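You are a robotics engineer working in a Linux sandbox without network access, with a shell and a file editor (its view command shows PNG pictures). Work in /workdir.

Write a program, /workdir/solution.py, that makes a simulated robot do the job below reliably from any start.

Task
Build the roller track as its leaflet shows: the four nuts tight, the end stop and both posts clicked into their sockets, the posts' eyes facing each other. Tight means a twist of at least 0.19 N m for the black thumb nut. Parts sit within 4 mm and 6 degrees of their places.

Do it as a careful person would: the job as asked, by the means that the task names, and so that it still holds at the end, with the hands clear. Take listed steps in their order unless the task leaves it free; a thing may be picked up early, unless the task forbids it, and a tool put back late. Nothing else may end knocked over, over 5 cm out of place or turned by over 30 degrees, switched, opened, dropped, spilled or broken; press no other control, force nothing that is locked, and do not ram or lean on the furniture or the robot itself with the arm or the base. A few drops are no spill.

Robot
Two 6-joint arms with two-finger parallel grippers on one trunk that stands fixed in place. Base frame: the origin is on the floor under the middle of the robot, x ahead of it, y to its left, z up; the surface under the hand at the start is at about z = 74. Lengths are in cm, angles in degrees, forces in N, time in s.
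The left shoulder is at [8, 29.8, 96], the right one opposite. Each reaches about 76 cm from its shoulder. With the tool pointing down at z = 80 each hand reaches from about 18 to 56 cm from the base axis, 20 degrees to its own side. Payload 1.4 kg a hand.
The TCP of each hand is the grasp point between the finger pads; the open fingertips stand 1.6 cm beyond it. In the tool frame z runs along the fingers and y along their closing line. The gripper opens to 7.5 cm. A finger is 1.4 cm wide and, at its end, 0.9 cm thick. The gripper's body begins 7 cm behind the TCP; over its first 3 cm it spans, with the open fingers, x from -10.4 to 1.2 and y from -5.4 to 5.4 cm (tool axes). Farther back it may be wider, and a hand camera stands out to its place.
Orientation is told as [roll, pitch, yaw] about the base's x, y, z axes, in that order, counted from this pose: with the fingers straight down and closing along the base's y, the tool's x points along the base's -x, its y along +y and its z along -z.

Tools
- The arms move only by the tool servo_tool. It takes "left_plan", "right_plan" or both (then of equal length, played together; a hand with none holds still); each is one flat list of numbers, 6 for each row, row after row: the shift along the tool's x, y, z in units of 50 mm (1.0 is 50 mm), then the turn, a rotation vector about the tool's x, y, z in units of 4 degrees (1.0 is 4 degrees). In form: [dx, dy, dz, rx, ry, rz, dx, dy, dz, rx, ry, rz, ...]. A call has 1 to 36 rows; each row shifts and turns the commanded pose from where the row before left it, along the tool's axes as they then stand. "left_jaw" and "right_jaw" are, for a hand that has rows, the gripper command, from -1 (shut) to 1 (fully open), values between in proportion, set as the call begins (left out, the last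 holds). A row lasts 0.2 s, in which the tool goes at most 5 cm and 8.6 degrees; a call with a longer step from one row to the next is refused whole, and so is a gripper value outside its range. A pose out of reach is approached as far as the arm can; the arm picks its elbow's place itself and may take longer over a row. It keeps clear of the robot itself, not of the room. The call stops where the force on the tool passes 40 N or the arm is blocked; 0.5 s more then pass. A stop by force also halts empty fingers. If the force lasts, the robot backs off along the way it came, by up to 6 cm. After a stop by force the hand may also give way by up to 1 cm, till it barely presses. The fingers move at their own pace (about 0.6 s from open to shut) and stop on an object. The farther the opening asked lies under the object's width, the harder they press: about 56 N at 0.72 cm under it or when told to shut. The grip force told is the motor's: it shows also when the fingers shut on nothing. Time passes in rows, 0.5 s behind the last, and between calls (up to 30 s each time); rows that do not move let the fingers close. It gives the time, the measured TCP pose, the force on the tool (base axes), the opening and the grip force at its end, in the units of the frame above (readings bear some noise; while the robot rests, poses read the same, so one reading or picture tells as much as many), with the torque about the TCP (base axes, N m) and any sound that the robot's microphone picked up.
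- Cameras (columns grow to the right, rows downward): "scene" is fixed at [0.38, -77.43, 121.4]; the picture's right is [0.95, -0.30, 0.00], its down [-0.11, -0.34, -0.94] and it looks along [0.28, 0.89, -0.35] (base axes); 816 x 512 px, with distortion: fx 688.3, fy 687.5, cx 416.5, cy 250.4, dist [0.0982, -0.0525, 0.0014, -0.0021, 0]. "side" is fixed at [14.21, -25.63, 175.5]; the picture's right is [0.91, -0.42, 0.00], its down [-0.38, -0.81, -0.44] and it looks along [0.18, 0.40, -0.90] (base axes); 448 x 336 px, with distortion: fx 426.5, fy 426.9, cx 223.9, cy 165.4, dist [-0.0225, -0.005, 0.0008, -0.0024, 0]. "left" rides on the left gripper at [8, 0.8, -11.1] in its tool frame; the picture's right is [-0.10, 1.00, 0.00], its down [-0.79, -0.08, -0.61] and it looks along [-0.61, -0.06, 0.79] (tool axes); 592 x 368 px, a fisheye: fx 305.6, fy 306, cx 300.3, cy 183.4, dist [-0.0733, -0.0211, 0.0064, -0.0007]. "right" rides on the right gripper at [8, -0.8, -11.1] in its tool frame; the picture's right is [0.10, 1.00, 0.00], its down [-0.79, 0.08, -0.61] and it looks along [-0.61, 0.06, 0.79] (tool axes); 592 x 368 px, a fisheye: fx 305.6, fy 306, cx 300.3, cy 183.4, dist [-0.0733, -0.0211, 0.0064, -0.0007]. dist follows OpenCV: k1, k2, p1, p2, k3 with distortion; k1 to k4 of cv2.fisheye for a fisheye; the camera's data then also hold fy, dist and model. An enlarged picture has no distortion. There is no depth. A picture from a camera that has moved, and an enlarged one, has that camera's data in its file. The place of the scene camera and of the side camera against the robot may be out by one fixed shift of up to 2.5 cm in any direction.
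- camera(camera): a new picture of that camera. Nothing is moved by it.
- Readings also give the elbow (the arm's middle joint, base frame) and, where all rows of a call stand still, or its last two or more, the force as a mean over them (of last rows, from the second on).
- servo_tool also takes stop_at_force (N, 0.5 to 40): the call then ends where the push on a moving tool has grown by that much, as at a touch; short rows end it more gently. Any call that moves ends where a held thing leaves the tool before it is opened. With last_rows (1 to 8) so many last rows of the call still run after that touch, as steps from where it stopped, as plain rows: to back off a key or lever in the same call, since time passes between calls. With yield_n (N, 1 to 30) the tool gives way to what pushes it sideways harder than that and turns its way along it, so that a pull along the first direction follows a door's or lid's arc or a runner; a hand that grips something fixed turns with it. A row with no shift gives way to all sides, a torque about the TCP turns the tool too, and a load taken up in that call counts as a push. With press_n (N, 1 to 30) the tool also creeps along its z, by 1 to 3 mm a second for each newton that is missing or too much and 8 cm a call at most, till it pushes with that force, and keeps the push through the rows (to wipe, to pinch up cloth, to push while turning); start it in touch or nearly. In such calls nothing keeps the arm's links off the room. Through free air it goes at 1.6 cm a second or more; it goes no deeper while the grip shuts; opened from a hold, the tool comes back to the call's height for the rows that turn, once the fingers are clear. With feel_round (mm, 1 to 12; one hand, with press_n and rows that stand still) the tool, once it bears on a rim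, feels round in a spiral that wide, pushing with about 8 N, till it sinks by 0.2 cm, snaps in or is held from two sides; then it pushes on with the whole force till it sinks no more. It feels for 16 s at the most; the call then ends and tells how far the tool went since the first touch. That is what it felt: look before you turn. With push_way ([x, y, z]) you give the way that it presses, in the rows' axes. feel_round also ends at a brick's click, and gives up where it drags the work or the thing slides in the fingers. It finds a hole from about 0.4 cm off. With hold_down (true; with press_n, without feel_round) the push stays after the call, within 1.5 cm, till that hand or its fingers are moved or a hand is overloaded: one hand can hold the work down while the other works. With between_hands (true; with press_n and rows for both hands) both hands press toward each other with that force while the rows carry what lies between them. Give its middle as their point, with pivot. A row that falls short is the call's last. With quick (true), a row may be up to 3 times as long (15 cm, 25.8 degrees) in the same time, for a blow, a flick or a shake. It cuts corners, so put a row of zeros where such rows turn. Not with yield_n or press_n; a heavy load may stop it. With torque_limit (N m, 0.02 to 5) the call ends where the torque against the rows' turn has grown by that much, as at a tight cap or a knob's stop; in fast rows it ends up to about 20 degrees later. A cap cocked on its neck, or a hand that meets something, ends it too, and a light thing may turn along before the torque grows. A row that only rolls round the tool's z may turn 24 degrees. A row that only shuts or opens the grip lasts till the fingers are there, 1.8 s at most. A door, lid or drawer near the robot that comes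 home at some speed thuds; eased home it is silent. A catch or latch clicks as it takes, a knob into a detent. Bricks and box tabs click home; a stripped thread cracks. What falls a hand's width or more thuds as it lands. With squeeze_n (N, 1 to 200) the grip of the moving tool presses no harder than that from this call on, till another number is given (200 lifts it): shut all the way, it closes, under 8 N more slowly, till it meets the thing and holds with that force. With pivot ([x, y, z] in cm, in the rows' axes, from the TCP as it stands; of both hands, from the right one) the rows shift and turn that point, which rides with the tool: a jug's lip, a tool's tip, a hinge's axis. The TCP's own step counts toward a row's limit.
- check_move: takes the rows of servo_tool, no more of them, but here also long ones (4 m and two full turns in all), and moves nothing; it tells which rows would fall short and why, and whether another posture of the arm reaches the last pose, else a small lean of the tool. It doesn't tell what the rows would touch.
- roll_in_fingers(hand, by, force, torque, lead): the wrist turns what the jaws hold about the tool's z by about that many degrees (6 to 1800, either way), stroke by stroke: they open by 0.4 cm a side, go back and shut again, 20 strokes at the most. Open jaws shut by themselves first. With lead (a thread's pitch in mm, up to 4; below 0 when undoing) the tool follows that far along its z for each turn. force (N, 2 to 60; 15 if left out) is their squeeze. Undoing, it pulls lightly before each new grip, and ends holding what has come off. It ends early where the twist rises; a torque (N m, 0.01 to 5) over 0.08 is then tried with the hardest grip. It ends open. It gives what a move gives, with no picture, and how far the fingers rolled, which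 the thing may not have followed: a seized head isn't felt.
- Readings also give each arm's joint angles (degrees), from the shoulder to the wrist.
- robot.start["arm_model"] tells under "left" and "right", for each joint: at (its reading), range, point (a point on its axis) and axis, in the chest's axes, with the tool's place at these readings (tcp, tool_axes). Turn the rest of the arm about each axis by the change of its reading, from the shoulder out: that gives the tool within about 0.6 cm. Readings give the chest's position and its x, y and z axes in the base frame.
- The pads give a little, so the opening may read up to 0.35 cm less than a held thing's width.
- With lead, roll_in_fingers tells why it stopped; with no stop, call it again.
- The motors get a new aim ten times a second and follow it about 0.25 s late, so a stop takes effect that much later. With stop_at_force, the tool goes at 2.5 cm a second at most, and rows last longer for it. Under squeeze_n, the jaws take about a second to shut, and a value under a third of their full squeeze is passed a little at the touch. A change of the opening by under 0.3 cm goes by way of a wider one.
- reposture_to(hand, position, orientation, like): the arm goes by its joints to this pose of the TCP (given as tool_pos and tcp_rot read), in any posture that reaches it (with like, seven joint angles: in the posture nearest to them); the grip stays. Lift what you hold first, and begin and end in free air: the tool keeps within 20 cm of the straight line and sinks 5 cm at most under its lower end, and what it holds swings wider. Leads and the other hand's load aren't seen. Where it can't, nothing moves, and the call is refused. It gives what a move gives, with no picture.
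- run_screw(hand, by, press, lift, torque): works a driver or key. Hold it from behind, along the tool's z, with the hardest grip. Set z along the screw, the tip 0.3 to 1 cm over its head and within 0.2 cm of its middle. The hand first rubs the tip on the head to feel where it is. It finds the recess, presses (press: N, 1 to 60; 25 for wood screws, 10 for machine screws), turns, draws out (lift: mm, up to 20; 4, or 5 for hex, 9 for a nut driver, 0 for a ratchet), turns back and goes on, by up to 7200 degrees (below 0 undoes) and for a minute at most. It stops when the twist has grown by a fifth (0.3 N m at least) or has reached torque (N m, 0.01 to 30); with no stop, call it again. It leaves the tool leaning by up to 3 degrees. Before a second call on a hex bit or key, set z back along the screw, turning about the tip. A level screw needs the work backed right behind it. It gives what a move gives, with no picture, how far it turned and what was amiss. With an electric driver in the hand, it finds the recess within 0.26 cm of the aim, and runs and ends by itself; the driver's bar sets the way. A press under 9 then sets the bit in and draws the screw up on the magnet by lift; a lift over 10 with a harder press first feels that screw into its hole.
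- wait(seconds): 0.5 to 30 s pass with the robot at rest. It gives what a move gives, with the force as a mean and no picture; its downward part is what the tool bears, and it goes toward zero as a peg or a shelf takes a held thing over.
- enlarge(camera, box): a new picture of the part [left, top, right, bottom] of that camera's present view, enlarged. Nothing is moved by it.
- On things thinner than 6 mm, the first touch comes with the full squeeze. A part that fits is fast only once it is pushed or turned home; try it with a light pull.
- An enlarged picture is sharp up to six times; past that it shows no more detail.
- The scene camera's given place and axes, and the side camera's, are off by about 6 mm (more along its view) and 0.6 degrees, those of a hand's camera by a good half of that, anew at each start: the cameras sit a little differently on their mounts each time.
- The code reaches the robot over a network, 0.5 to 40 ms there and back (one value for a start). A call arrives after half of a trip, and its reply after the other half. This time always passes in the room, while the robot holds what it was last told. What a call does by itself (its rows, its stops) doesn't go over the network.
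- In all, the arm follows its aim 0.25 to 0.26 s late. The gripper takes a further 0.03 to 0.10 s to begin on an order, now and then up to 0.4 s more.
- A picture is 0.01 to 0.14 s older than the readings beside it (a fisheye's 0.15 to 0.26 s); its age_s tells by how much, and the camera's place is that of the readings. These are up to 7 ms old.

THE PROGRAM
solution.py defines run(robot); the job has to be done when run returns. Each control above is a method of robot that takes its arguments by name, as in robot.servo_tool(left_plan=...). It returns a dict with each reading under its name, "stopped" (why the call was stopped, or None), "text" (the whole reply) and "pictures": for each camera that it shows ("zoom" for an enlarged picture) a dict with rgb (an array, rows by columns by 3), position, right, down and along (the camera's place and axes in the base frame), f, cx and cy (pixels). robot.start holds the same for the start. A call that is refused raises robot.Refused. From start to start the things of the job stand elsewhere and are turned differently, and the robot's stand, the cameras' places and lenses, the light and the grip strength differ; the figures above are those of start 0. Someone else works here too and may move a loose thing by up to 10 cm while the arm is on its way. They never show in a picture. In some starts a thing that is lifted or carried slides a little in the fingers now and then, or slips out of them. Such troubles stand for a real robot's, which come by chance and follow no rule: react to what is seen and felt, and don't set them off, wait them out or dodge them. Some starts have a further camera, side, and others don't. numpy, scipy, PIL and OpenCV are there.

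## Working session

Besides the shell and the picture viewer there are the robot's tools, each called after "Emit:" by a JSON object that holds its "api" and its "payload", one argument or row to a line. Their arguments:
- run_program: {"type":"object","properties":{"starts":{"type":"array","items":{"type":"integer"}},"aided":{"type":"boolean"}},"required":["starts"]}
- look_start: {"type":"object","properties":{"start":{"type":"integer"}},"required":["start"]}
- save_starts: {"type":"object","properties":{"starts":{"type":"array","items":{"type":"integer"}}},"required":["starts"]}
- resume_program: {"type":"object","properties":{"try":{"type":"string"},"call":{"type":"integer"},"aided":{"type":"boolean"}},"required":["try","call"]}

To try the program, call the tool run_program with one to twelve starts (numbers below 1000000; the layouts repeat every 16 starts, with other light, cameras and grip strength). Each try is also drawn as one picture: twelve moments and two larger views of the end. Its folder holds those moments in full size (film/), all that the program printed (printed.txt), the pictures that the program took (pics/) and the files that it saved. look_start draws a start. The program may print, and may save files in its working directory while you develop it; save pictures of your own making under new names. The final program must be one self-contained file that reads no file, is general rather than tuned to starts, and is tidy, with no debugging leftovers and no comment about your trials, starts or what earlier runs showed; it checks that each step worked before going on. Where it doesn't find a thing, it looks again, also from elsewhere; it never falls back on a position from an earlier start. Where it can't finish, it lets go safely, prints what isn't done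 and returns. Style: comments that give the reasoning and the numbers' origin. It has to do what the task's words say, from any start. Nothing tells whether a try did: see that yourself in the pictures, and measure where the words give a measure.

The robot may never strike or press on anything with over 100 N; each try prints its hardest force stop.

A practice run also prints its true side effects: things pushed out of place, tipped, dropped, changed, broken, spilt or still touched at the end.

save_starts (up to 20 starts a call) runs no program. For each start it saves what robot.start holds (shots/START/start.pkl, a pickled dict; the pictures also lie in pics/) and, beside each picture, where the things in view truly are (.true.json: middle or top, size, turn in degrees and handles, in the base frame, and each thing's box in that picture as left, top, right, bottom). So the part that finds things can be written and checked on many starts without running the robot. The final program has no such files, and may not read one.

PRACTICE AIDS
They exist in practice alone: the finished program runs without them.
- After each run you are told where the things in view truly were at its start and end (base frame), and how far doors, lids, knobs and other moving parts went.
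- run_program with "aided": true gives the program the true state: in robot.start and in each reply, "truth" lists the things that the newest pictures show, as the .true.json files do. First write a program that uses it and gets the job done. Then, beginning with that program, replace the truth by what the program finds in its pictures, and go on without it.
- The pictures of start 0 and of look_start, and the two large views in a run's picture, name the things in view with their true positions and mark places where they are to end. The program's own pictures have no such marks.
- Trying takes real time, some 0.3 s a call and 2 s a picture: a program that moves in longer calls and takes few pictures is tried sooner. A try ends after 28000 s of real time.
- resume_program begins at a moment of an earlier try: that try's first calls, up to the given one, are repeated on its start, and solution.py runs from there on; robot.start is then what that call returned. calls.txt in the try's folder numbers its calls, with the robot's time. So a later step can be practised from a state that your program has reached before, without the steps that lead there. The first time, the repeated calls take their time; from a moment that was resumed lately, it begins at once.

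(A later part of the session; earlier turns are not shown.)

```bash
cd /workdir; cat src/60_plan.py
```

```text
# ----------------------------------------------------------------------------------------------------------- planning

class Part:
    """How a kind of part is handled.

    widths gives, for each turn of the fingers' closing line from its y, how wide it is there. The TCP goes at height
    and at one of the offsets along the fingers' breadth. They may come askew by one of rolls and swivels, for the part
    to right itself as they shut. It fits its seat in each of turns. At clear above the seat it is a centimetre over all
    that is built; it meets the seat at entry above it, and finds its way in when it is no more than play aside.
    """

    def __init__(self, widths, height, turns, clear, entry, play, offsets=(), rolls=(), swivels=()):
        self.widths, self.height, self.turns = widths, height, turns
        self.clear, self.entry, self.play = clear, entry, play
        self.offsets, self.rolls, self.swivels = ([0] + [a * s for a in sizes for s in SIGNS]
                                                  for sizes in (offsets, rolls, swivels))


PARTS = {  # in the leaflet's order
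    "plate": Part({0: 0.6}, 3.9, (0, 180), 7.8, 4.6, 0.2, (1.8, 5.4), (5, 10, 15)),
    "roller": Part({90: 2.0}, 0.7, (0, 180), 3.9, 2.05, 0.2, (1, 1.4, 1.8), (5, 10, 15, 20)),
    "rail": Part({0: 1.6}, 1.8, (0, 180), 3.6, 2.2, 0.12, (3, 6, 9.5), (4, 8, 12)),
    "nut": Part(dict.fromkeys(range(0, 180, 20), 2.4), 1.95, range(0, 360, 20), 2.6, 1.0, 0.18, (), (6, 12, 17)),
    "stop": Part({90: 0.96, 0: 4.4}, 7.3, (0, 180), 8.2, 0.8, 0.13, (), (5, 10), (15, 30, 45)),
    "reflector": Part({0: 1.94, 90: 1.94}, 7.9, (0,), 7.0, 0.8, 0.13, (), (5,), (15, 30)),
}
PARTS["sender"] = PARTS["reflector"]
SEATS = {
    "plate": [shift(0, GAUGE * s, BED_TOP) for s in SIGNS],
    "roller": [shift(PITCH * i, 0, 4.4) for i in range(-2, 3)],
    "rail": [shift(0, GAUGE * s, PILLAR_TOP) for s in SIGNS],
    "nut": [shift(STUD_X * sx, GAUGE * sy, RAIL_TOP) for sx in SIGNS for sy in SIGNS],
    "stop": [shift(STUD_X, 0, BED_TOP)],
    "reflector": [shift(0, SOCKET_Y, BED_TOP) @ Rz(180)],
    "sender": [shift(0, -SOCKET_Y, BED_TOP)],
}
FLAT = ("rail", "nut")  # these are gripped with the fingertips nearly on the table


def clearance(bodies, things, least):
    """The narrowest gap between any of the (solid, pose) bodies and any of the things, up to least."""
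    corners = np.array([apply(M, solid.bounds) for solid, M in bodies]).reshape(-1, 8, 3)
    for thing in things:
        back, (low, high) = inv(thing.pose), thing.solid.bounds[[0, -1]]
        C = apply(back, corners)
        for k in np.flatnonzero(((C.max(1) > low - least) & (C.min(1) < high + least)).all(1)):
            solid, N = bodies[k][0], back @ bodies[k][1]
            for a, P in ((thing.solid, apply(N, solid.points)), (solid, apply(inv(N), thing.solid.points))):
                P = P[((P > a.bounds[0] - least) & (P < a.bounds[-1] + least)).all(1)]
                least = min(least, a.gap(P).min()) if len(P) else least
            if least < 0:
                return least
    return least


class Grasp:
    """pick is the tool's pose on the part as the fingers come, hold its pose once they have righted the part.

    Costs here and below are rough ranks of risk; a plan under 2 is an easy one.
    """

    def __init__(self, kind, yaw, offset, pitch, roll, swivel, last):
        part, flat = PARTS[kind], kind in FLAT
        self.width, lean = part.widths[yaw % 180], np.abs(np.sin(np.radians([pitch, roll])))
        # A leaning fingertip must be higher by what its corner dips. A post's head reaches out toward its eye.
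        at = shift(y=0.2 * (kind in POSTS)) @ Rz(yaw) @ shift(offset, 0, part.height + flat * (0.6 * lean[0] - TIP))
        hand = Ry(pitch) @ shift(z=TIP * flat) @ DOWN
        slot = shift(z=(0.7 - part.height) * (kind == "plate"))  # a plate can only tilt about the rack's slot
        self.pick = shift(z=flat * lean[1] * (self.width / 2 + 0.6)) @ at @ Rz(swivel) @ slot @ Rx(roll) @ inv(slot) @ hand
        self.hold, self.roll, self.swivel = at @ hand, roll, swivel
        self.key = offset, pitch, 0 if last and kind == "nut" else yaw  # alike for grasps that end in the same poses
        self.opening = self.width + (0.7 if kind == "roller" else 1.4 if flat else 2) + abs(swivel) / 20
        self.opening += abs(roll) / 12 * (kind == "plate")
        self.cost = (roll / {"roller": 25}.get(kind, 7)) ** 2 + (swivel / 25) ** 2
        self.cost += abs(pitch) / 50 + abs(offset) / 30 + (self.width > 3)
        if last:  # a leaning or off-centre hold makes a part harder to aim
            self.cost += (pitch / 30) ** 2 + (offset / 6) ** 2


def hover(M):
    """The pose back along the fingers from which a part is first looked at, with the fingertips over all parts."""
    return M @ shift(z=min(M[2, 3] - TABLE - 12.5, -5) / -M[2, 2])


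@functools.lru_cache(None)
def grasps(kind, last):
    """All grasps, cheapest first; last tells that the part goes into its seat with them."""
    part, pitches = PARTS[kind], (0, -6, -12, -18, -26, -34, -42, 6, 12, 18, 24, 30)
    pitches += (-50, -58) if kind in STANDING else (3,) if kind == "roller" else ()
    ways = [(yaw + half, offset, pitch, roll, swivel) for (yaw, width), half, offset, pitch, roll, swivel in itertools.product(
        part.widths.items(), (0, 180), part.offsets, pitches, part.rolls, part.swivels) if width < 3 or not (roll or swivel)]
    return sorted((Grasp(kind, *way, last) for way in ways), key=lambda grasp: grasp.cost)


class Tipper:
    """A grasp on a fallen part, whose pads cross the part's axis at height and end beyond cm past it.

    The part is set down at put, pitched by lie, and comes to rest at rest; both have its middle over the origin.
    """
    roll = swivel = 0

    def __init__(self, kind, yaw, pitch, lie, height, beyond, width):
        at = shift(y=0.2 * (kind in POSTS and height > 6)) @ Rz(yaw) @ shift(z=height)
        self.pick = self.hold = at @ Ry(pitch) @ shift(z=TIP - beyond) @ DOWN
        self.width, self.opening = width, width + 1.4
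        self.put, self.rest = (resting(kind, Ry(a)) for a in (lie, 90 * round(lie / 90) if kind == "nut" else lie))


def ways(kind, lies, *grips):
    """Tippers for each {pitch: lie} and (height, beyond, width), in all the turns that a part's shape makes alike."""
    period = {"nut": 20, "stop": 180}.get(kind, 90)
    return [[Tipper(kind, yaw, pitch, lie, height, beyond, width) for yaw in range(90 * (width < 1), 360, period)]
            for pitch, lie in lies.items() for height, beyond, width in grips]  # only the stop's blade is that thin


# For each way that a part can fall: the ways to tip it a quarter turn back, and those that only take it to a roomier spot.
# Near the table the hand can lean 46 degrees toward its camera and 36 toward its palm. A nut tips by itself from its top
# onto its rim beyond 65 degrees, and onto its collar within 37 of upright; its lies leave 12 degrees to spare.
STAND_UP = dict.fromkeys((-54, -62, 48, 58), 0)
FALLS = {
    "nut": [(ways("nut", {-70: 24, -54: 12, 44: -24}, (0.9, 0.5, 2.4)), ways("nut", {-90: 90, 90: -90}, (0.9, 0.5, 2.4))),
            (ways("nut", {134: -103, -144: 102}, (0.5, 0.5, 2.4)), ways("nut", dict.fromkeys((180, 160, -160), 180), (0.5, 0.5, 2.4)))],
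    "stop": [(ways("stop", STAND_UP, (6, 0.15, 4.4), (3.8, 0.4, 4.4), (5.3, 0.6, 0.96)),
              ways("stop", {-96: 96, -120: 96, 96: -96, 72: -96}, (5.5, 0.3, 4.4), (2.2, 0.6, 4.4)))],
} | {kind: [(ways(kind, STAND_UP, (7.3, 0.55, 1.94)),
             ways(kind, {-91: 91, -115: 91, 91: -91, 67: -91}, (7.3, 0.6, 1.94), (0.6, 0.6, 2.2)))] for kind in POSTS}


class Plan:
    """An arm takes a thing with a grasp to a goal: its seat in the bed's frame or, without one, a spot on the table.

    With no grasp it hooks the thing, the tool at hook in the thing's frame, and drags it there. bodies is the room
    that all this takes.
    """

    def __init__(self, cost, thing, arm, grasp, goal, bodies=(), hook=None):
        self.cost, self.thing, self.arm, self.grasp, self.goal = cost, thing, arm, grasp, goal
        self.bodies, self.hook = list(bodies), hook
        self.seat = self.origin = self.grip = None  # origin is the thing's pose before the lift, grip that in the tool
        self.rim = -np.inf  # the tool's height when a nut lies on the tip of its stud


CLEARING = 3.5  # the cost of first moving a small part out of the way


def tightness(bodies, things):
    """A cost for the gap to things of one sort, by its share of a comfortable one. Loose things are less well known."""
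    need, extra = (0.8, 0) if things[0].holder or things[0].kind not in LOOSE else (1.5, things[0].kind in STANDING)
    share = (clearance(bodies, things, need + extra) - extra) / need
    return 4 * (1 - share) ** 2 if share > 0.12 else np.inf


def approach(arm, M, width, depth):
    """The hand's bodies on the last depth cm of its way to M."""
    return [body for back in (0, 2, 5, 8) if back <= depth for body in arm.bodies(M @ shift(z=-back), width)]


class Planner(Scene):
    def strain(self, arm, *poses):
        """A cost for coming near a joint's stop, where there is little room to correct."""
        margin = np.inf
        for M in poses:
            margin = min(margin, arm.margin(M))
            if margin < 2:
                return np.inf
        return max(14 - margin, 0) / 10

    def crowding(self, bodies, thing):
        """A cost for the nearness of the table and of the other things to these bodies."""
        # The fingers may touch the table, whose height is known to some 0.4 cm.
        if any(apply(M, solid.corners)[:, 2].min() < TABLE + (1 if solid in (PALM, CAMERA) else -0.4) for solid, M in bodies):
            return np.inf
        others = self.others(thing)
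        loose = [t for t in others if not t.holder and t.kind in LOOSE]
        firm = [Thing("teeth", t.pose) if (t.kind, thing.kind) == ("tray", "rail") else t for t in others if t not in loose]
        cost = tightness(bodies, firm)  # a rail may lie on the tray's floor
        share = clearance([(GUARD, M) for solid, M in bodies if solid is PALM], [self.stand], 1.4) / 1.4
        cost += 8 * (1 - share) ** 2 if share > 0.12 else np.inf
        for t in loose if cost < np.inf else ():
            cost += min(tightness(bodies, [t]), np.inf if t.kind == "rail" or t in self.stuck else CLEARING)
        return cost

    def reaching(self, arm, thing, grasp):
        M = thing.pose @ grasp.pick
        return approach(arm, M, grasp.opening, 8) + [(thing.solid, M @ inv(grasp.hold))] * bool(grasp.swivel)

    def room(self, arm, thing, grasp):
        """A cost for what is in the way of a grasp or hides the thing just before it, and for its having failed."""
        M = thing.pose @ grasp.pick
        if thing.kind == "plate" and thing.holder:
            # Tilted away from the rack's middle, a plate wedges in its slot and takes the rack along.
            if (thing.local @ grasp.pick @ inv(grasp.hold))[1, 2] * np.sign(thing.local[1, 3]) > 0.1:
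                return np.inf
        cost = self.crowding(self.reaching(arm, thing, grasp), thing)
        if cost < np.inf and not thing.holder:
            P, eye = apply(thing.pose, thing.solid.points[::3]), (M @ shift(z=-2) @ arm.mount)[:3, 3]
            hidden = [other.solid.hides(apply(inv(other.pose), P), apply(inv(other.pose), eye), 0.3)
                      for other in self.others(thing) if norm(other.middle - eye) < 15 + other.solid.radius]
            share = np.any(hidden, 0).mean() if hidden else 0
            cost += 3 * share / (1.4 - share)
        return cost + self.failed(M)

    def failed(self, M):
        return 2 * sum(norm(twist(inv(F) @ M) / (1.5, 1.5, 1.5, 10, 10, 10)) < 1 for F in self.missed)

    def best_goal(self, arm, thing, hold, width, goals, bound):
        """The cost and the tool's pose of the best (cost, pose) goal, cheapest first, for a part that is held so."""
        part, ranked, best = PARTS[thing.kind], [], (np.inf, None)
        for cost, goal in goals:
            if cost >= bound or len(ranked) >= 25:
                break
            cost += self.strain(arm, goal @ hold, shift(z=part.clear) @ goal @ hold)
            ranked += [(cost, goal @ hold)] if cost < bound else []
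        for cost, M in sorted(ranked, key=first):
            if cost < min(best[0], bound):
                best = min(best, (cost + self.crowding(approach(arm, M, width + 0.7, 2), thing), M), key=first)
        return best

    def cheapest(self, thing, goals, last, bound=25.0):
        """The cheapest plan under a bound that takes a thing to one of the goals, or only lifts it; None if none does."""
        best, known, pose, least = None, {}, thing.pose, goals[0] if goals else (0, None)
        for grasp, arm in itertools.product(grasps(thing.kind, last), self.arms):
            if grasp.cost + least[0] >= bound:
                break
            key = arm.side, grasp.key
            cost = grasp.cost + known.get(key, least)[0]
            if cost < bound:
                own = grasp.cost + self.strain(arm, pose @ grasp.pick, hover(pose @ grasp.pick))
                if goals and own + least[0] < bound and key not in known:
                    known[key] = self.best_goal(arm, thing, grasp.hold, grasp.width, goals, bound)
                cost = own + known.get(key, least)[0]
            if cost < bound:
                cost += self.room(arm, thing, grasp)
            if cost < bound:
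                best, bound = Plan(cost, thing, arm, grasp, known[key][1] @ inv(grasp.hold) if goals else None), cost - 0.3
        if best and goals:
            best.bodies = self.reaching(best.arm, thing, best.grasp)
            best.bodies += approach(best.arm, best.goal @ best.grasp.hold, best.grasp.width + 0.7, 2)
        return best

    def seatings(self, kind, seat):
        """The poses in which a part fills its seat, with their costs."""
        rolls = (0, -8, 8, -16, 16) if kind == "roller" else (0,)
        return [(abs(roll) / 40, self.bed.pose @ seat @ Rz(a) @ Ry(roll)) for roll in rolls for a in PARTS[kind].turns]

    def free_spots(self, thing, rest, shunned=()):
        """Frames on the table in which a thing can rest clear of some bodies, with a cost for narrowness, cheapest first."""
        corner, cell, found = np.array([20.0, -36.0]), 0.5, []
        cells = box(*(np.arange(a, a + 80, cell) for a in corner), [TABLE])
        free = self.vacant(cells, self.others(thing), 0) & ~self.vacant(cells, [self.area], 0)
        for solid, M in shunned:
            if apply(M, solid.corners)[:, 2].min() < TABLE + thing.solid.bounds[-1, 2] + 2.5:
                free &= self.vacant(cells, [Thing("body", M, solid=solid)], 1)
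        gaps = cv2.distanceTransform(np.pad(free.reshape(160, 160)[1:-1, 1:-1], 1).astype(np.uint8), cv2.DIST_L2, 5) * cell
        cells = cells.reshape(160, 160, 3)[:96:3, ::3].reshape(-1, 3)
        for angle in range(0, 360, 360 if thing.kind == "nut" else 15):
            P = (cells[:, None, :2] + apply(Rz(angle) @ rest, thing.solid.points)[:, :2] - corner) / cell
            gap = gaps[tuple(np.moveaxis(np.round(P).astype(int).clip(0, 159), -1, 0))].min(1)
            found += [(max(5 - gap[k], 0) / 2 + norm(cells[k] - thing.middle) / 100, shift(*cells[k]) @ Rz(angle))
                      for k in np.flatnonzero(gap > 1.4)[::3 if thing.kind in STANDING else 1]]
        for tray, x, angle in itertools.product(self.things, (0, -2, 2), (0, 180)):
            if (tray.kind, thing.kind) == ("tray", "rail"):  # its floor is bare by then, and its ends are open
                M = tray.pose @ shift(x, 0, 0.45) @ Rz(angle)
                found.append((abs(x) / 10 + 2 * self.crowding([(thing.solid, M)], thing), M))
        return [spot for spot in sorted(found, key=first)[:1200] if spot[0] < np.inf]

    def spots(self, thing, seat, shunned=()):
        """The free spots, with the cost of going on from there to the seat added."""
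        holds, known, goals = [], {}, self.seatings(thing.kind, seat)
        for grasp, arm in itertools.product(grasps(thing.kind, True), self.arms):
            bound, key = min([cost for cost, _, _ in holds] + [8]) + 0.7, (arm.side, grasp.key)
            if not grasp.roll and not grasp.swivel and grasp.cost < bound:
                known[key] = known.get(key) or self.best_goal(arm, thing, grasp.hold, grasp.width, goals, bound)
                holds.append((grasp.cost + known[key][0], arm, grasp))
        holds, rest = sorted(holds, key=first)[:4], RESTS[thing.kind][0]
        spots = [(cost, M @ rest) for cost, M in self.free_spots(thing, rest, shunned)]
        return sorted(((cost + min([6] + [c + self.strain(arm, hover(M @ grasp.pick), M @ grasp.pick) for c, arm, grasp in holds]), M)
                       for cost, M in spots), key=first)

    def plan(self, things, seat, relays):
        """The best way to fill a seat with one of the things: at once or, if that is hard, by way of a free spot.

        Each relay so far makes another less welcome. A roller would not lie still on the table, nor a plate stand.
        """
        best, kind = None, things[0].kind
        for thing in things:
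            if kind in FALLS and thing.pose[2, 2] < 0.8:
                return self.righting(thing, seat)
        for thing in things:
            if not best or best.cost > 2:
                best = self.cheapest(thing, self.seatings(kind, seat), True, best.cost - 1 if best else 25) or best
        if best:
            best.seat = inv(self.bed.pose) @ best.goal
        for thing in things:
            if not best or best.seat is not None and best.cost > 3 + 2 * relays and kind in LOOSE:
                spots = self.spots(thing, seat)
                best = spots and self.cheapest(thing, spots, False, best.cost - 0.5 - relays if best else 25) or best
        if kind == "rail" and (not best or best.cost > 5):
            best = self.raking(min(things, key=lambda rail: rail.middle[0]), seat, best.cost if best else 30) or best
        return best

    def next_move(self, things, seat, relays):
        """The plan for a seat or, if small parts are in its way, the one that stands the first of them aside."""
        plan, shunned, seen = self.plan(things, seat, relays), [], []
        while plan:
            seen.append(plan.thing)
            blockers = [t for t in self.others(plan.thing) if not t.holder and t.kind in LOOSE
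                        and tightness(plan.bodies, [t]) > CLEARING]
            if not blockers:
                return plan
            thing, shunned = blockers[0], shunned + plan.bodies
            spots = thing not in seen and self.spots(thing, SEATS[thing.kind][0], shunned)
            plan = spots and self.cheapest(thing, spots, False)
            if not plan:
                self.stuck.append(thing)
                return self.next_move(things, seat, relays)
        raise Astray(things[0], "cannot be brought to its seat from where it seems to be")

    def leaning(self, arm, thing, M, width):
        """A cost for the hand's coming to M at a thing."""
        cost = self.strain(arm, M, hover(M))
        return cost + self.crowding(approach(arm, M, width, 8), thing) if cost < np.inf else cost

    def taking(self, thing, pose, puts):
        """The cheapest (cost, arm, grasp, end) that takes a part from a pose, with a level closing line, to one of the puts."""
        best = np.inf, None, None, None
        for cost, arm, way, end in puts:
            for grasp in way:
                M = pose @ grasp.pick
                if cost + 0.5 < best[0] and abs(M[2, 1]) < 0.2 and M[2, 2] < -0.6:
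                    own = self.leaning(arm, thing, M, grasp.opening) + self.failed(M)
                    best = min(best, (cost + own, arm, grasp, end), key=first)
        return best

    def putting(self, thing, some_ways, spots, then=None):
        """For each arm and way the cheapest put, (cost, arm, way, tool's pose), with that of going on to one of then."""
        found, least = [], then[0][0] if then else 0
        for arm, way in itertools.product(self.arms, some_ways):
            best, bound = [], least + 9
            for (cost, spot), angle in itertools.product(spots, range(0, 360, 30 if thing.kind == "nut" else 360)):
                if cost + least >= bound:
                    break
                spot = spot @ Rz(angle)
                M = spot @ way[0].put @ way[0].hold
                cost += self.leaning(arm, thing, M, way[0].opening)
                if then is not None:
                    cost += self.taking(thing, spot @ way[0].rest, then)[0] if cost + least < bound else np.inf
                if cost < bound:
                    best, bound = [(cost, arm, way, M)], cost - 0.5
            found += best
        return sorted(found, key=first)

    def righting(self, thing, seat):
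        """The next plan for a fallen part, or None. It is worked out backward from the part's standing upright."""
        puts, spots = None, self.spots(thing, seat)[::3]
        for tips, shifts in FALLS[thing.kind][:1 + (thing.pose[2, 2] < -0.7)]:
            puts = self.putting(thing, tips, spots, puts)
            spots = self.free_spots(thing, RESTS[thing.kind][1])
        best = self.taking(thing, thing.pose, puts)
        if puts and best[0] > puts[0][0] + 4:
            puts = [(cost + 2, *put) for cost, *put in self.putting(thing, shifts, spots[::7], puts)]
            best = min(best, self.taking(thing, thing.pose, puts), key=first)
        cost, arm, grasp, end = best
        if cost == np.inf:
            return None
        bodies = self.reaching(arm, thing, grasp) + approach(arm, end, grasp.width + 0.7, 2)
        return Plan(cost, thing, arm, grasp, end @ inv(grasp.hold), bodies)

    def hooks(self, rail, places):
        """The tool's poses in a rail's frame that put the shut fingers to one of the places, cheapest first.

        A place is a cost and a frame on the rail's side, with its y pointing out of it. The fingertips go 0.2 cm over
        the table and 0.6 cm off the side.
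        """
        found = []
        for arm, (cost, place), lean, spin in itertools.product(self.arms, places, (10, 18, 26, 34, 42, 48), range(-110, 111, 22)):
            A = rail.pose @ place
            swing = np.degrees(np.arctan2(*(apply(A, (0, 1.5, 0)) - arm.base)[1::-1]))
            M = Rz(swing - heading(A)) @ Ry(-lean) @ Rz(spin) @ DOWN
            P = np.vstack([apply(M, finger.points) for finger in SOLID_FINGERS])
            P = P[P[:, 2] < P[:, 2].min() + 1.1]
            M = A @ shift(-P[:, 0].mean(), 0.6 - P[:, 1].min(), 0.2 - P[:, 2].min()) @ M
            found.append((cost + (lean / 35) ** 2 + self.strain(arm, M, hover(M)), arm, inv(rail.pose) @ M))
        return sorted((hook for hook in found if hook[0] < np.inf), key=first)

    def drags(self, rail):
        """The ways to drag a rail: hooks, and the poses that it goes through, the last one first.

        It bears on its ends, so pulled from behind it turns about the end that is farther from the fingers.
        """
        start, behind = rail.pose, np.sign(rail.pose[0, 1])
        for end in SIGNS:
            hooks = self.hooks(rail, [(3 / x, shift(end * x, 0.8 * behind) @ Rz(90 - 90 * behind)) for x in (9, 6, 3)])
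            for angle in (12, 18, 25, 33, 42):
                yield hooks, [start @ shift(-11.5 * end) @ Rz(-behind * end * a) @ shift(11.5 * end) for a in np.arange(angle, 2, -4.0)]
            hooks = self.hooks(rail, [(2, shift(11.82 * end) @ Rz(-90 * end))])
            for way in (8, 13):
                yield hooks, [start @ shift(-end * way)]

    def raking(self, rail, seat, bound):
        """The cheapest plan under a bound that drags a far rail nearer, counting what it takes to go on from there."""
        best, start = None, rail.pose
        relay = 0.5 + min([cost for cost, _ in self.spots(rail, seat)] + [6])
        for hooks, poses in self.drags(rail):
            swept, goal = [(rail.solid, M) for M in poses], poses[0]
            base = self.crowding(swept, rail) if hooks else np.inf
            if base < bound and base + hooks[0][0] < bound:
                rail.local, spare = goal, min(bound - base - hooks[0][0], 12)
                direct = self.cheapest(rail, self.seatings("rail", seat), True, spare)
                lift = self.cheapest(rail, None, False, (direct.cost if direct else spare) - relay)
                rail.local = start
                base += lift.cost + relay if lift else direct.cost if direct else 15 + (goal - start)[0, 3] / 2
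            for cost, arm, hook in hooks:
                if base + cost >= bound:
                    break
                M, pull = start @ hook, apply(goal, hook[:3, 3]) - apply(start, hook[:3, 3])
                bodies = approach(arm, M, 0, 5) + [b for t in (1, 2, 3) for b in arm.bodies(shift(*pull * t / 3) @ M, 0)]
                cost += base + self.strain(arm, shift(*pull) @ M) + self.crowding(bodies, rail)
                if cost < bound:
                    best, bound = Plan(cost, rail, arm, None, goal, bodies + swept, hook), cost - 0.3
        return best

    def stroke(self, nut, near):
        """The arm and its poses, in the bed's frame, for a long clockwise turn of a nut; the arm near is preferred.

        A hand that leans keeps its wrist nearer to the nut's axis, so it can turn a nut farther away.
        """
        best, at = (0, None, None), shift(*nut.local[:2, 3], RAIL_TOP + 0.2)
        for arm, pitch in itertools.product(self.arms, (0, -6, -12, -18, -24)):
            hold, run = Grasp("nut", 0, 0, pitch, 0, 0, True).hold, []
            swing = np.degrees(np.arctan2(*(nut.middle - arm.base)[1::-1])) - heading(self.bed.pose)
            for yaw in range(120, -121, -8):
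                M = self.bed.pose @ at @ Rz(swing + yaw) @ hold
                free = self.strain(arm, M, M @ shift(z=-3)) < 1 and self.crowding(arm.bodies(M, 3.6), nut) < CLEARING
                run = run + [at @ Rz(swing + yaw) @ hold] if free else []
                best = max(best, (min(len(run), 24) * (1 + pitch / 60) * (1 + (arm is near)), arm, run[-24:]), key=first)
        if best[0] < 3:
            raise Trouble("no arm can turn a nut there")
        return best[1:]
```

```bash
cd /workdir; cat src/10_geometry.py src/20_models.py
```

```text
"""Builds the roller track: side plates, rollers, rails, nuts, end stop and posts, in the leaflet's order.

The arms read some degrees off, and the fits are a millimetre wide. So the hand cameras do the measuring: wire models
of the parts are fitted to the edges in their pictures. That first calibrates each arm, then finds each part just
before it is gripped, and last shows the held part and its seat in one picture, whatever the arm's error is.

Lengths are in cm, angles in degrees, poses are 4 x 4 matrices in the base frame unless they are named otherwise.
"""
import functools
import itertools

import cv2
import numpy as np
from scipy.optimize import least_squares
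from scipy.spatial import ConvexHull
from scipy.spatial.transform import Rotation

TABLE = 74.0  # the surface's height, from the task


class Trouble(Exception):
    """A step did not work out; the text says what was seen or felt."""


class Missing(Trouble):
    """A thing does not show from anywhere, so trying again is of no use."""


class Astray(Trouble):
    """A thing is not where it was thought to be."""

    def __init__(self, thing, what):
        super().__init__("the %s %s" % (thing.kind, what))
        self.thing = thing


# ---------------------------------------------------------------------------------------------------------- geometry

def shift(x=0.0, y=0.0, z=0.0):
    M = np.eye(4)
    M[:3, 3] = x, y, z
    return M


def turn(axis, degrees):
    M = np.eye(4)
    i, j = (axis + 1) % 3, (axis + 2) % 3
    M[i, i] = M[j, j] = np.cos(np.radians(degrees))
    M[j, i] = np.sin(np.radians(degrees))
    M[i, j] = -M[j, i]
    return M


def Rx(degrees):
    return turn(0, degrees)


def Ry(degrees):
    return turn(1, degrees)


def Rz(degrees):
    return turn(2, degrees)


def step(x):
    """The pose that shifts by x[:3] and turns by the rotation vector x[3:]."""
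    M = shift(*x[:3])
    M[:3, :3] = cv2.Rodrigues(np.radians(np.asarray(x[3:], float)))[0]
    return M


def twist(M):
    """The inverse of step."""
    return np.r_[M[:3, 3], Rotation.from_matrix(M[:3, :3]).as_rotvec(degrees=True)]


def inv(M):
    N = np.eye(4)
    N[:3, :3], N[:3, 3] = M[:3, :3].T, -M[:3, 3] @ M[:3, :3]
    return N


def apply(M, P):
    return np.asarray(P, float) @ M[:3, :3].T + M[:3, 3]


def norm(v):
    return np.sqrt(np.square(v).sum(-1))


def unit(v):
    return v / (norm(v)[..., None] + 1e-12)


def cross(a, b):
    return a[..., [1, 2, 0]] * b[..., [2, 0, 1]] - a[..., [2, 0, 1]] * b[..., [1, 2, 0]]


def heading(M):
    return np.degrees(np.arctan2(M[1, 0], M[0, 0]))


def tilt(M):
    return np.degrees(np.arccos(min(abs(M[2, 2]), 1.0)))


def level(M):
    """The upright frame at the place of M."""
    return shift(*M[:3, 3]) @ Rz(heading(M))


def first(items):
    return items[0]


def ramp(x, zero, one):
    return np.clip((x - zero) / (one - zero), 0, 1)


def box(x, y, z):
    return np.array(list(itertools.product(x, y, z)), float)


def drum(levels, sides=24):
    """Corners of a round body about z from (radius, height) pairs; its mean radius is the one given."""
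    a = np.arange(sides) * 2 * np.pi / sides
    ring = np.c_[np.cos(a), np.sin(a)] * 2 / (1 + np.cos(np.pi / sides))
    return np.vstack([np.c_[r * ring, np.full(sides, z)] for r, z in levels])


class Solid:
    """A union of convex pieces, with the edges that a picture can show of it.

    Each edge is (start, end, normal of one face, normal of the other). holes are rims in a level face. With
    grounded, edges on z = 0 are left out, because the contact shadow smears them.
    """

    def __init__(self, pieces, holes=(), grounded=False):
        planes, edges = [], []
        for V in pieces:
            hull = ConvexHull(V)
            faces = hull.equations
            planes.append(faces[np.unique(np.round(faces, 4), axis=0, return_index=True)[1]])
            edges += [[*V[np.delete(corners, k)], faces[i, :3], faces[j, :3]]
                      for i, corners in enumerate(hull.simplices) for k, j in enumerate(hull.neighbors[i])
                      if j > i and faces[i, :3] @ faces[j, :3] < 0.9999]
        self.planes, self.first = np.vstack(planes), np.cumsum([0] + [len(p) for p in planes[:-1]])
        self.corners = np.vstack(pieces)
        self.bounds = box(*zip(self.corners.min(0), self.corners.max(0)))
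        self.middle = self.bounds.mean(0)
        self.radius = norm(self.corners - self.middle).max()
        points = np.vstack([np.linspace(a, b, 2 + int(norm(b - a) / 0.5)) for a, b, _, _ in edges])
        self.points = points[np.unique(np.round(points / 0.3), axis=0, return_index=True)[1]]
        kept = []
        for a, b, m, n in edges:
            if grounded and max(a[2], b[2]) < 1e-3:
                continue
            # Where another piece covers either face, the edge is only a seam.
            P = a + np.linspace(0.0125, 0.9875, 40)[:, None] * (b - a)
            bare = np.minimum(self.gap(P + 0.01 * (m - unit(n - m * (m @ n)))),
                              self.gap(P + 0.01 * (n - unit(m - n * (m @ n))))) >= 0
            kept += [[a + (b - a) * i / 40, a + (b - a) * j / 40, m, n]
                     for i, j in np.flatnonzero(np.diff(np.r_[0, bare, 0])).reshape(-1, 2)]
        sharp = [m @ n < 0.85 for _, _, m, n in kept]  # blunter edges are facets of a round face
        kept += [[a, b] + 2 * [(0, 0, 1 if a[2] else -1)] for rim in holes for a, b in zip(rim, np.roll(rim, 1, 0))]
        self.edges = np.array(kept, float)
        self.sharp = np.array(sharp + [True] * (len(kept) - len(sharp)))

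    def gap(self, P):
        """How far the points are outside; a little too small off the corners, negative inside."""
        return np.maximum.reduceat(P @ self.planes[:, :3].T + self.planes[:, 3], self.first, axis=1).min(1)

    def hides(self, P, eye, margin=0.0):
        """Which of the lines from the points to the eye pass through the solid."""
        a = (P @ self.planes[:, :3].T + self.planes[:, 3] - margin).astype(np.float32)
        b = (self.planes[:, :3] @ eye + self.planes[:, 3] - margin).astype(np.float32)
        t = a / (a - b + 1e-9)
        enter, leave = np.where(a > 0, np.where(b > 0, 2, t), 0), np.where((a <= 0) & (b > 0), t, 1)
        return (np.maximum.reduceat(enter, self.first, axis=1) < np.minimum.reduceat(leave, self.first, axis=1)).any(1)


# ------------------------------------------------------------------------------------------------------------ models
# All sizes were measured by fitting these shapes to close pictures of the kit. The bed's frame has x along the track
# toward the red socket, y toward the white socket and z up from the table.

PITCH, GAUGE, STUD_X, SOCKET_Y = 3.6, 3.6, 10.8, 6.2
BED_TOP, SOCKET_TOP, PILLAR_TOP, RAIL_TOP, STUD_TOP = 1.0, 1.78, 5.6, 6.8, 7.8
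SIGNS = (1, -1)


def pair(x):
    return -x, x


def bed_solid():
    floor = BED_TOP - 0.05  # the board's rounded edge shows this much lower than its top
    pieces = [box(pair(12.5), pair(8), (0, floor))]
    pillar = [np.vstack([box((10.03, 11.6), pair(0.89), (floor, 5.42)), box((10.17, 11.6), pair(0.89), [PILLAR_TOP])]),
              drum([(0.29, PILLAR_TOP), (0.29, STUD_TOP - 0.08), (0.21, STUD_TOP)], 16) + (STUD_X, 0, 0)]
    pillar += [np.vstack([box((9.2, 10.03), (s * 0.34, s * 0.89), (floor, 5.42)),
                          box((9.2, 10.17), (s * 0.51, s * 0.89), [PILLAR_TOP])]) for s in SIGNS]
    pieces += [P * (sx, 1, 1) + (0, sy * GAUGE, 0) for sx in SIGNS for sy in SIGNS for P in pillar]
    wall = np.vstack([box([r], pair(r), [z]) for r, z in
                      ((1.5, floor), (1.5, SOCKET_TOP), (1.23, SOCKET_TOP), (1.13, 1.63), (1.13, floor))])
    pieces += [apply(shift(*at) @ Rz(a), wall) for at in ((0, SOCKET_Y), (0, -SOCKET_Y), (STUD_X, 0))
               for a in (0, 90, 180, 270)]
    return Solid(pieces, grounded=True)


def teeth(length, notch):
    """The x ranges between five notches of that half width."""
    cuts = [-length] + [i * PITCH + s * notch for i in range(-2, 3) for s in (-1, 1)] + [length]
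    return list(zip(cuts[::2], cuts[1::2]))


def plate_pieces():
    return [box(pair(9.9), pair(0.3), (0, 3.14))] + [
        np.vstack([box(a, pair(0.3), (3.14, 4.44)), box(b, pair(0.3), [4.6])])
        for a, b in zip(teeth(9.9, 0.34), teeth(9.9, 0.49))]


def rack_pieces():
    return [box(pair(9.5), pair(4.2), (0, 0.75))] + [
        box((7 * sx, 9 * sx), (2.6 * sy + 0.45 * s, 2.6 * sy + 1.2 * s), (0.75, 2.18))
        for sx, sy, s in itertools.product(SIGNS, repeat=3)]


def tray_pieces():
    return [box(pair(9.4), pair(4.4), (0, 0.45))] + [
        box(x, (3.3 * s, 3.9 * s), (0.45, 2.5)) for x in teeth(9.0, 0.35) for s in SIGNS]


def roller_pieces():
    return [apply(Rx(90), P) for P in [drum([(0.88, -3.1), (1, -2.98), (1, 2.98), (0.88, 3.1)])] +
            [drum([(0.29, 3.1 * s), (0.29, 4.14 * s), (0.24, 4.19 * s)], 16) for s in SIGNS]]


def post_solid():
    """The eye looks along y."""
    return Solid([box(pair(1.1), pair(1.1), (0, 1.17)), box(pair(0.575), pair(0.575), (1.17, 6.25)),
                  box(pair(0.97), pair(0.76), (6.25, 8.36)),
                  apply(shift(z=7.32) @ Rx(-90), drum([(0.67, 0.76), (0.67, 1.16)]))])


def on_leaflet(up, along, out=(0,)):
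    """Points on the leaning leaflet. Its frame lies under the last panel, the one with the track from above."""
    return apply(shift(-2.4, 0, 0.6) @ Ry(-60), box(up, along, out))


def leaflet_solid():
    rims = [on_leaflet(up, along)[[0, 1, 3, 2]] for up, along in
            (((0.8, 27), (-6.4, 33.8)), ((0.8, 27), (7.0, 20.4)), ((9.5, 18.3), (-6.4, 33.8)), ((1.2, 8.1), pair(5.3)))]
    return Solid([on_leaflet((0, 31), (-7.3, 34.7), (-0.3, 0))], rims)


IN_RACK = [shift(0, 2.6 * s, 0.8) for s in SIGNS]
IN_TRAY = [shift(PITCH * i, 0, 2.0) for i in range(-2, 3)]
SOLIDS = {
    "bed": bed_solid(), "plate": Solid(plate_pieces()), "roller": Solid(roller_pieces()),
    "rack": Solid(rack_pieces(), grounded=True), "tray": Solid(tray_pieces(), grounded=True),
    "teeth": Solid(tray_pieces()[1:]),
    "full rack": Solid(rack_pieces() + [apply(M, P) for M in IN_RACK for P in plate_pieces()], grounded=True),
    "full tray": Solid(tray_pieces() + [apply(M, roller_pieces()[0]) for M in IN_TRAY], grounded=True),
    "rail": Solid([box(pair(11.82), pair(0.8), (0, 1.16))],
                  [drum([(0.34, 1.16)], 16) + (s * STUD_X, 0, 0) for s in SIGNS]),
    "nut": Solid([drum([(1.2, 0.4), (1.2, 1.4)]), drum([(0.68, 0), (0.68, 0.4)], 16)],
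                 [drum([(0.4, 1.4)], 16), drum([(0.34, 0)], 16)]),
    "stop": Solid([box(pair(1.1), pair(1.1), (0, 1.17)), box(pair(0.48), pair(2.2), (1.35, 6.85))]),
    "reflector": post_solid(), "sender": post_solid(), "leaflet": leaflet_solid(),
    "stand": Solid([box((4, 16.4), pair(42), (78, 87))]),  # the front of the slab that bears the arms, in the base frame
    "panel": Solid([box((-17, 10), (0, 30), (0, 14))]),  # the neighbouring kit's patch panel, level with the leaflet
}


def resting(kind, M):
    """The pose in which a part that is turned by M touches the table, its middle over the origin."""
    middle = np.array([0, 0, SOLIDS[kind].middle[2]])
    return shift(*-apply(M, middle)[:2], -apply(M, SOLIDS[kind].corners)[:, 2].min()) @ M


# The ways in which things lie still. A nut may fall on its rim or its top; a toppled part's foot props it up a little.
RESTS = {kind: [resting(kind, M) for M in (np.eye(4), *falls)] for kind, falls in {
    **dict.fromkeys(("bed", "rack", "tray", "plate", "roller", "rail"), ()),
    "nut": (Ry(90), Ry(180)), "stop": (Ry(96), Rx(90)), "reflector": [Ry(91)], "sender": [Ry(91)]}.items()}

# The gripper in the tool frame. A finger is a wedge that flares away from the camera; its inner face is at y = 0.
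TIP = 1.6
FINGER_OUTLINE = np.array([  # as the hand camera sees it: outer edge, tip, and the far edge of the inner face
    [0.53, 2.4, -5.18], [0.51, 0.77, -1.26], [0.5, 0.36, 1.08], [0.53, 0.25, 1.47], [0.48, 0.04, 1.43],
    [-0.46, -0.01, 1.47], [-1.77, 0.0, 0.16], [-2.98, 0.08, -1.19], [-4.75, 0.2, -3.17]])


def finger_solids(levels):
    """Both fingers from cross sections (z, x near the camera, far x, thickness)."""
    cuts = [box((near, far), (0, thick), [z]) for z, near, far, thick in levels]
    return [Solid([np.vstack(two) * (1, s, 1) for two in zip(cuts, cuts[1:])]) for s in SIGNS]


SEEN_FINGERS = finger_solids([(1.47, 0.53, -0.5, 0.28), (-1.26, 0.53, -3.1, 0.78), (-7, 0.6, -8.5, 3.2)])
SOLID_FINGERS = finger_solids([(TIP, 0.7, -0.7, 0.9), (-1.2, 0.7, -4.1, 1), (-4, 0.8, -7.3, 2), (-7, 1.2, -10.4, 2.6)])
PALM = Solid([box((-10.4, 1.6), pair(6), (-10, -7)), box((-10, 0), pair(4), (-20, -10))])
CAMERA = Solid([apply(shift(8, 0, -11.1) @ Ry(-37.6), box(pair(1.4), pair(2.2), (-3.2, 0.1)))])
GUARD = Solid([box((-10.6, 1.4), pair(5), (-10, -2.4))])  # what the robot keeps clear of its stand, as check_move tells


def gripper(tool, width, fingers):
    return [(f, tool @ shift(y=s * width / 2)) for f, s in zip(fingers, SIGNS)] + [(PALM, tool)]


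class Thing:
    """A thing on the table, or in a holder (bed, rack, tray or arm) with which it moves; local is its pose in that."""

    def __init__(self, kind, local, holder=None, solid=None):
        self.kind, self.local, self.holder, self.solid = kind, local, holder, solid or SOLIDS[kind]

    def put(self, pose, holder):
        self.local, self.holder = inv(holder.pose) @ pose if holder else pose, holder

    @property
    def pose(self):
        return self.holder.pose @ self.local if self.holder else self.local

    @property
    def middle(self):
        return apply(self.pose, self.solid.middle)

    @property
    def bounds(self):
        return apply(self.pose, self.solid.bounds)
```

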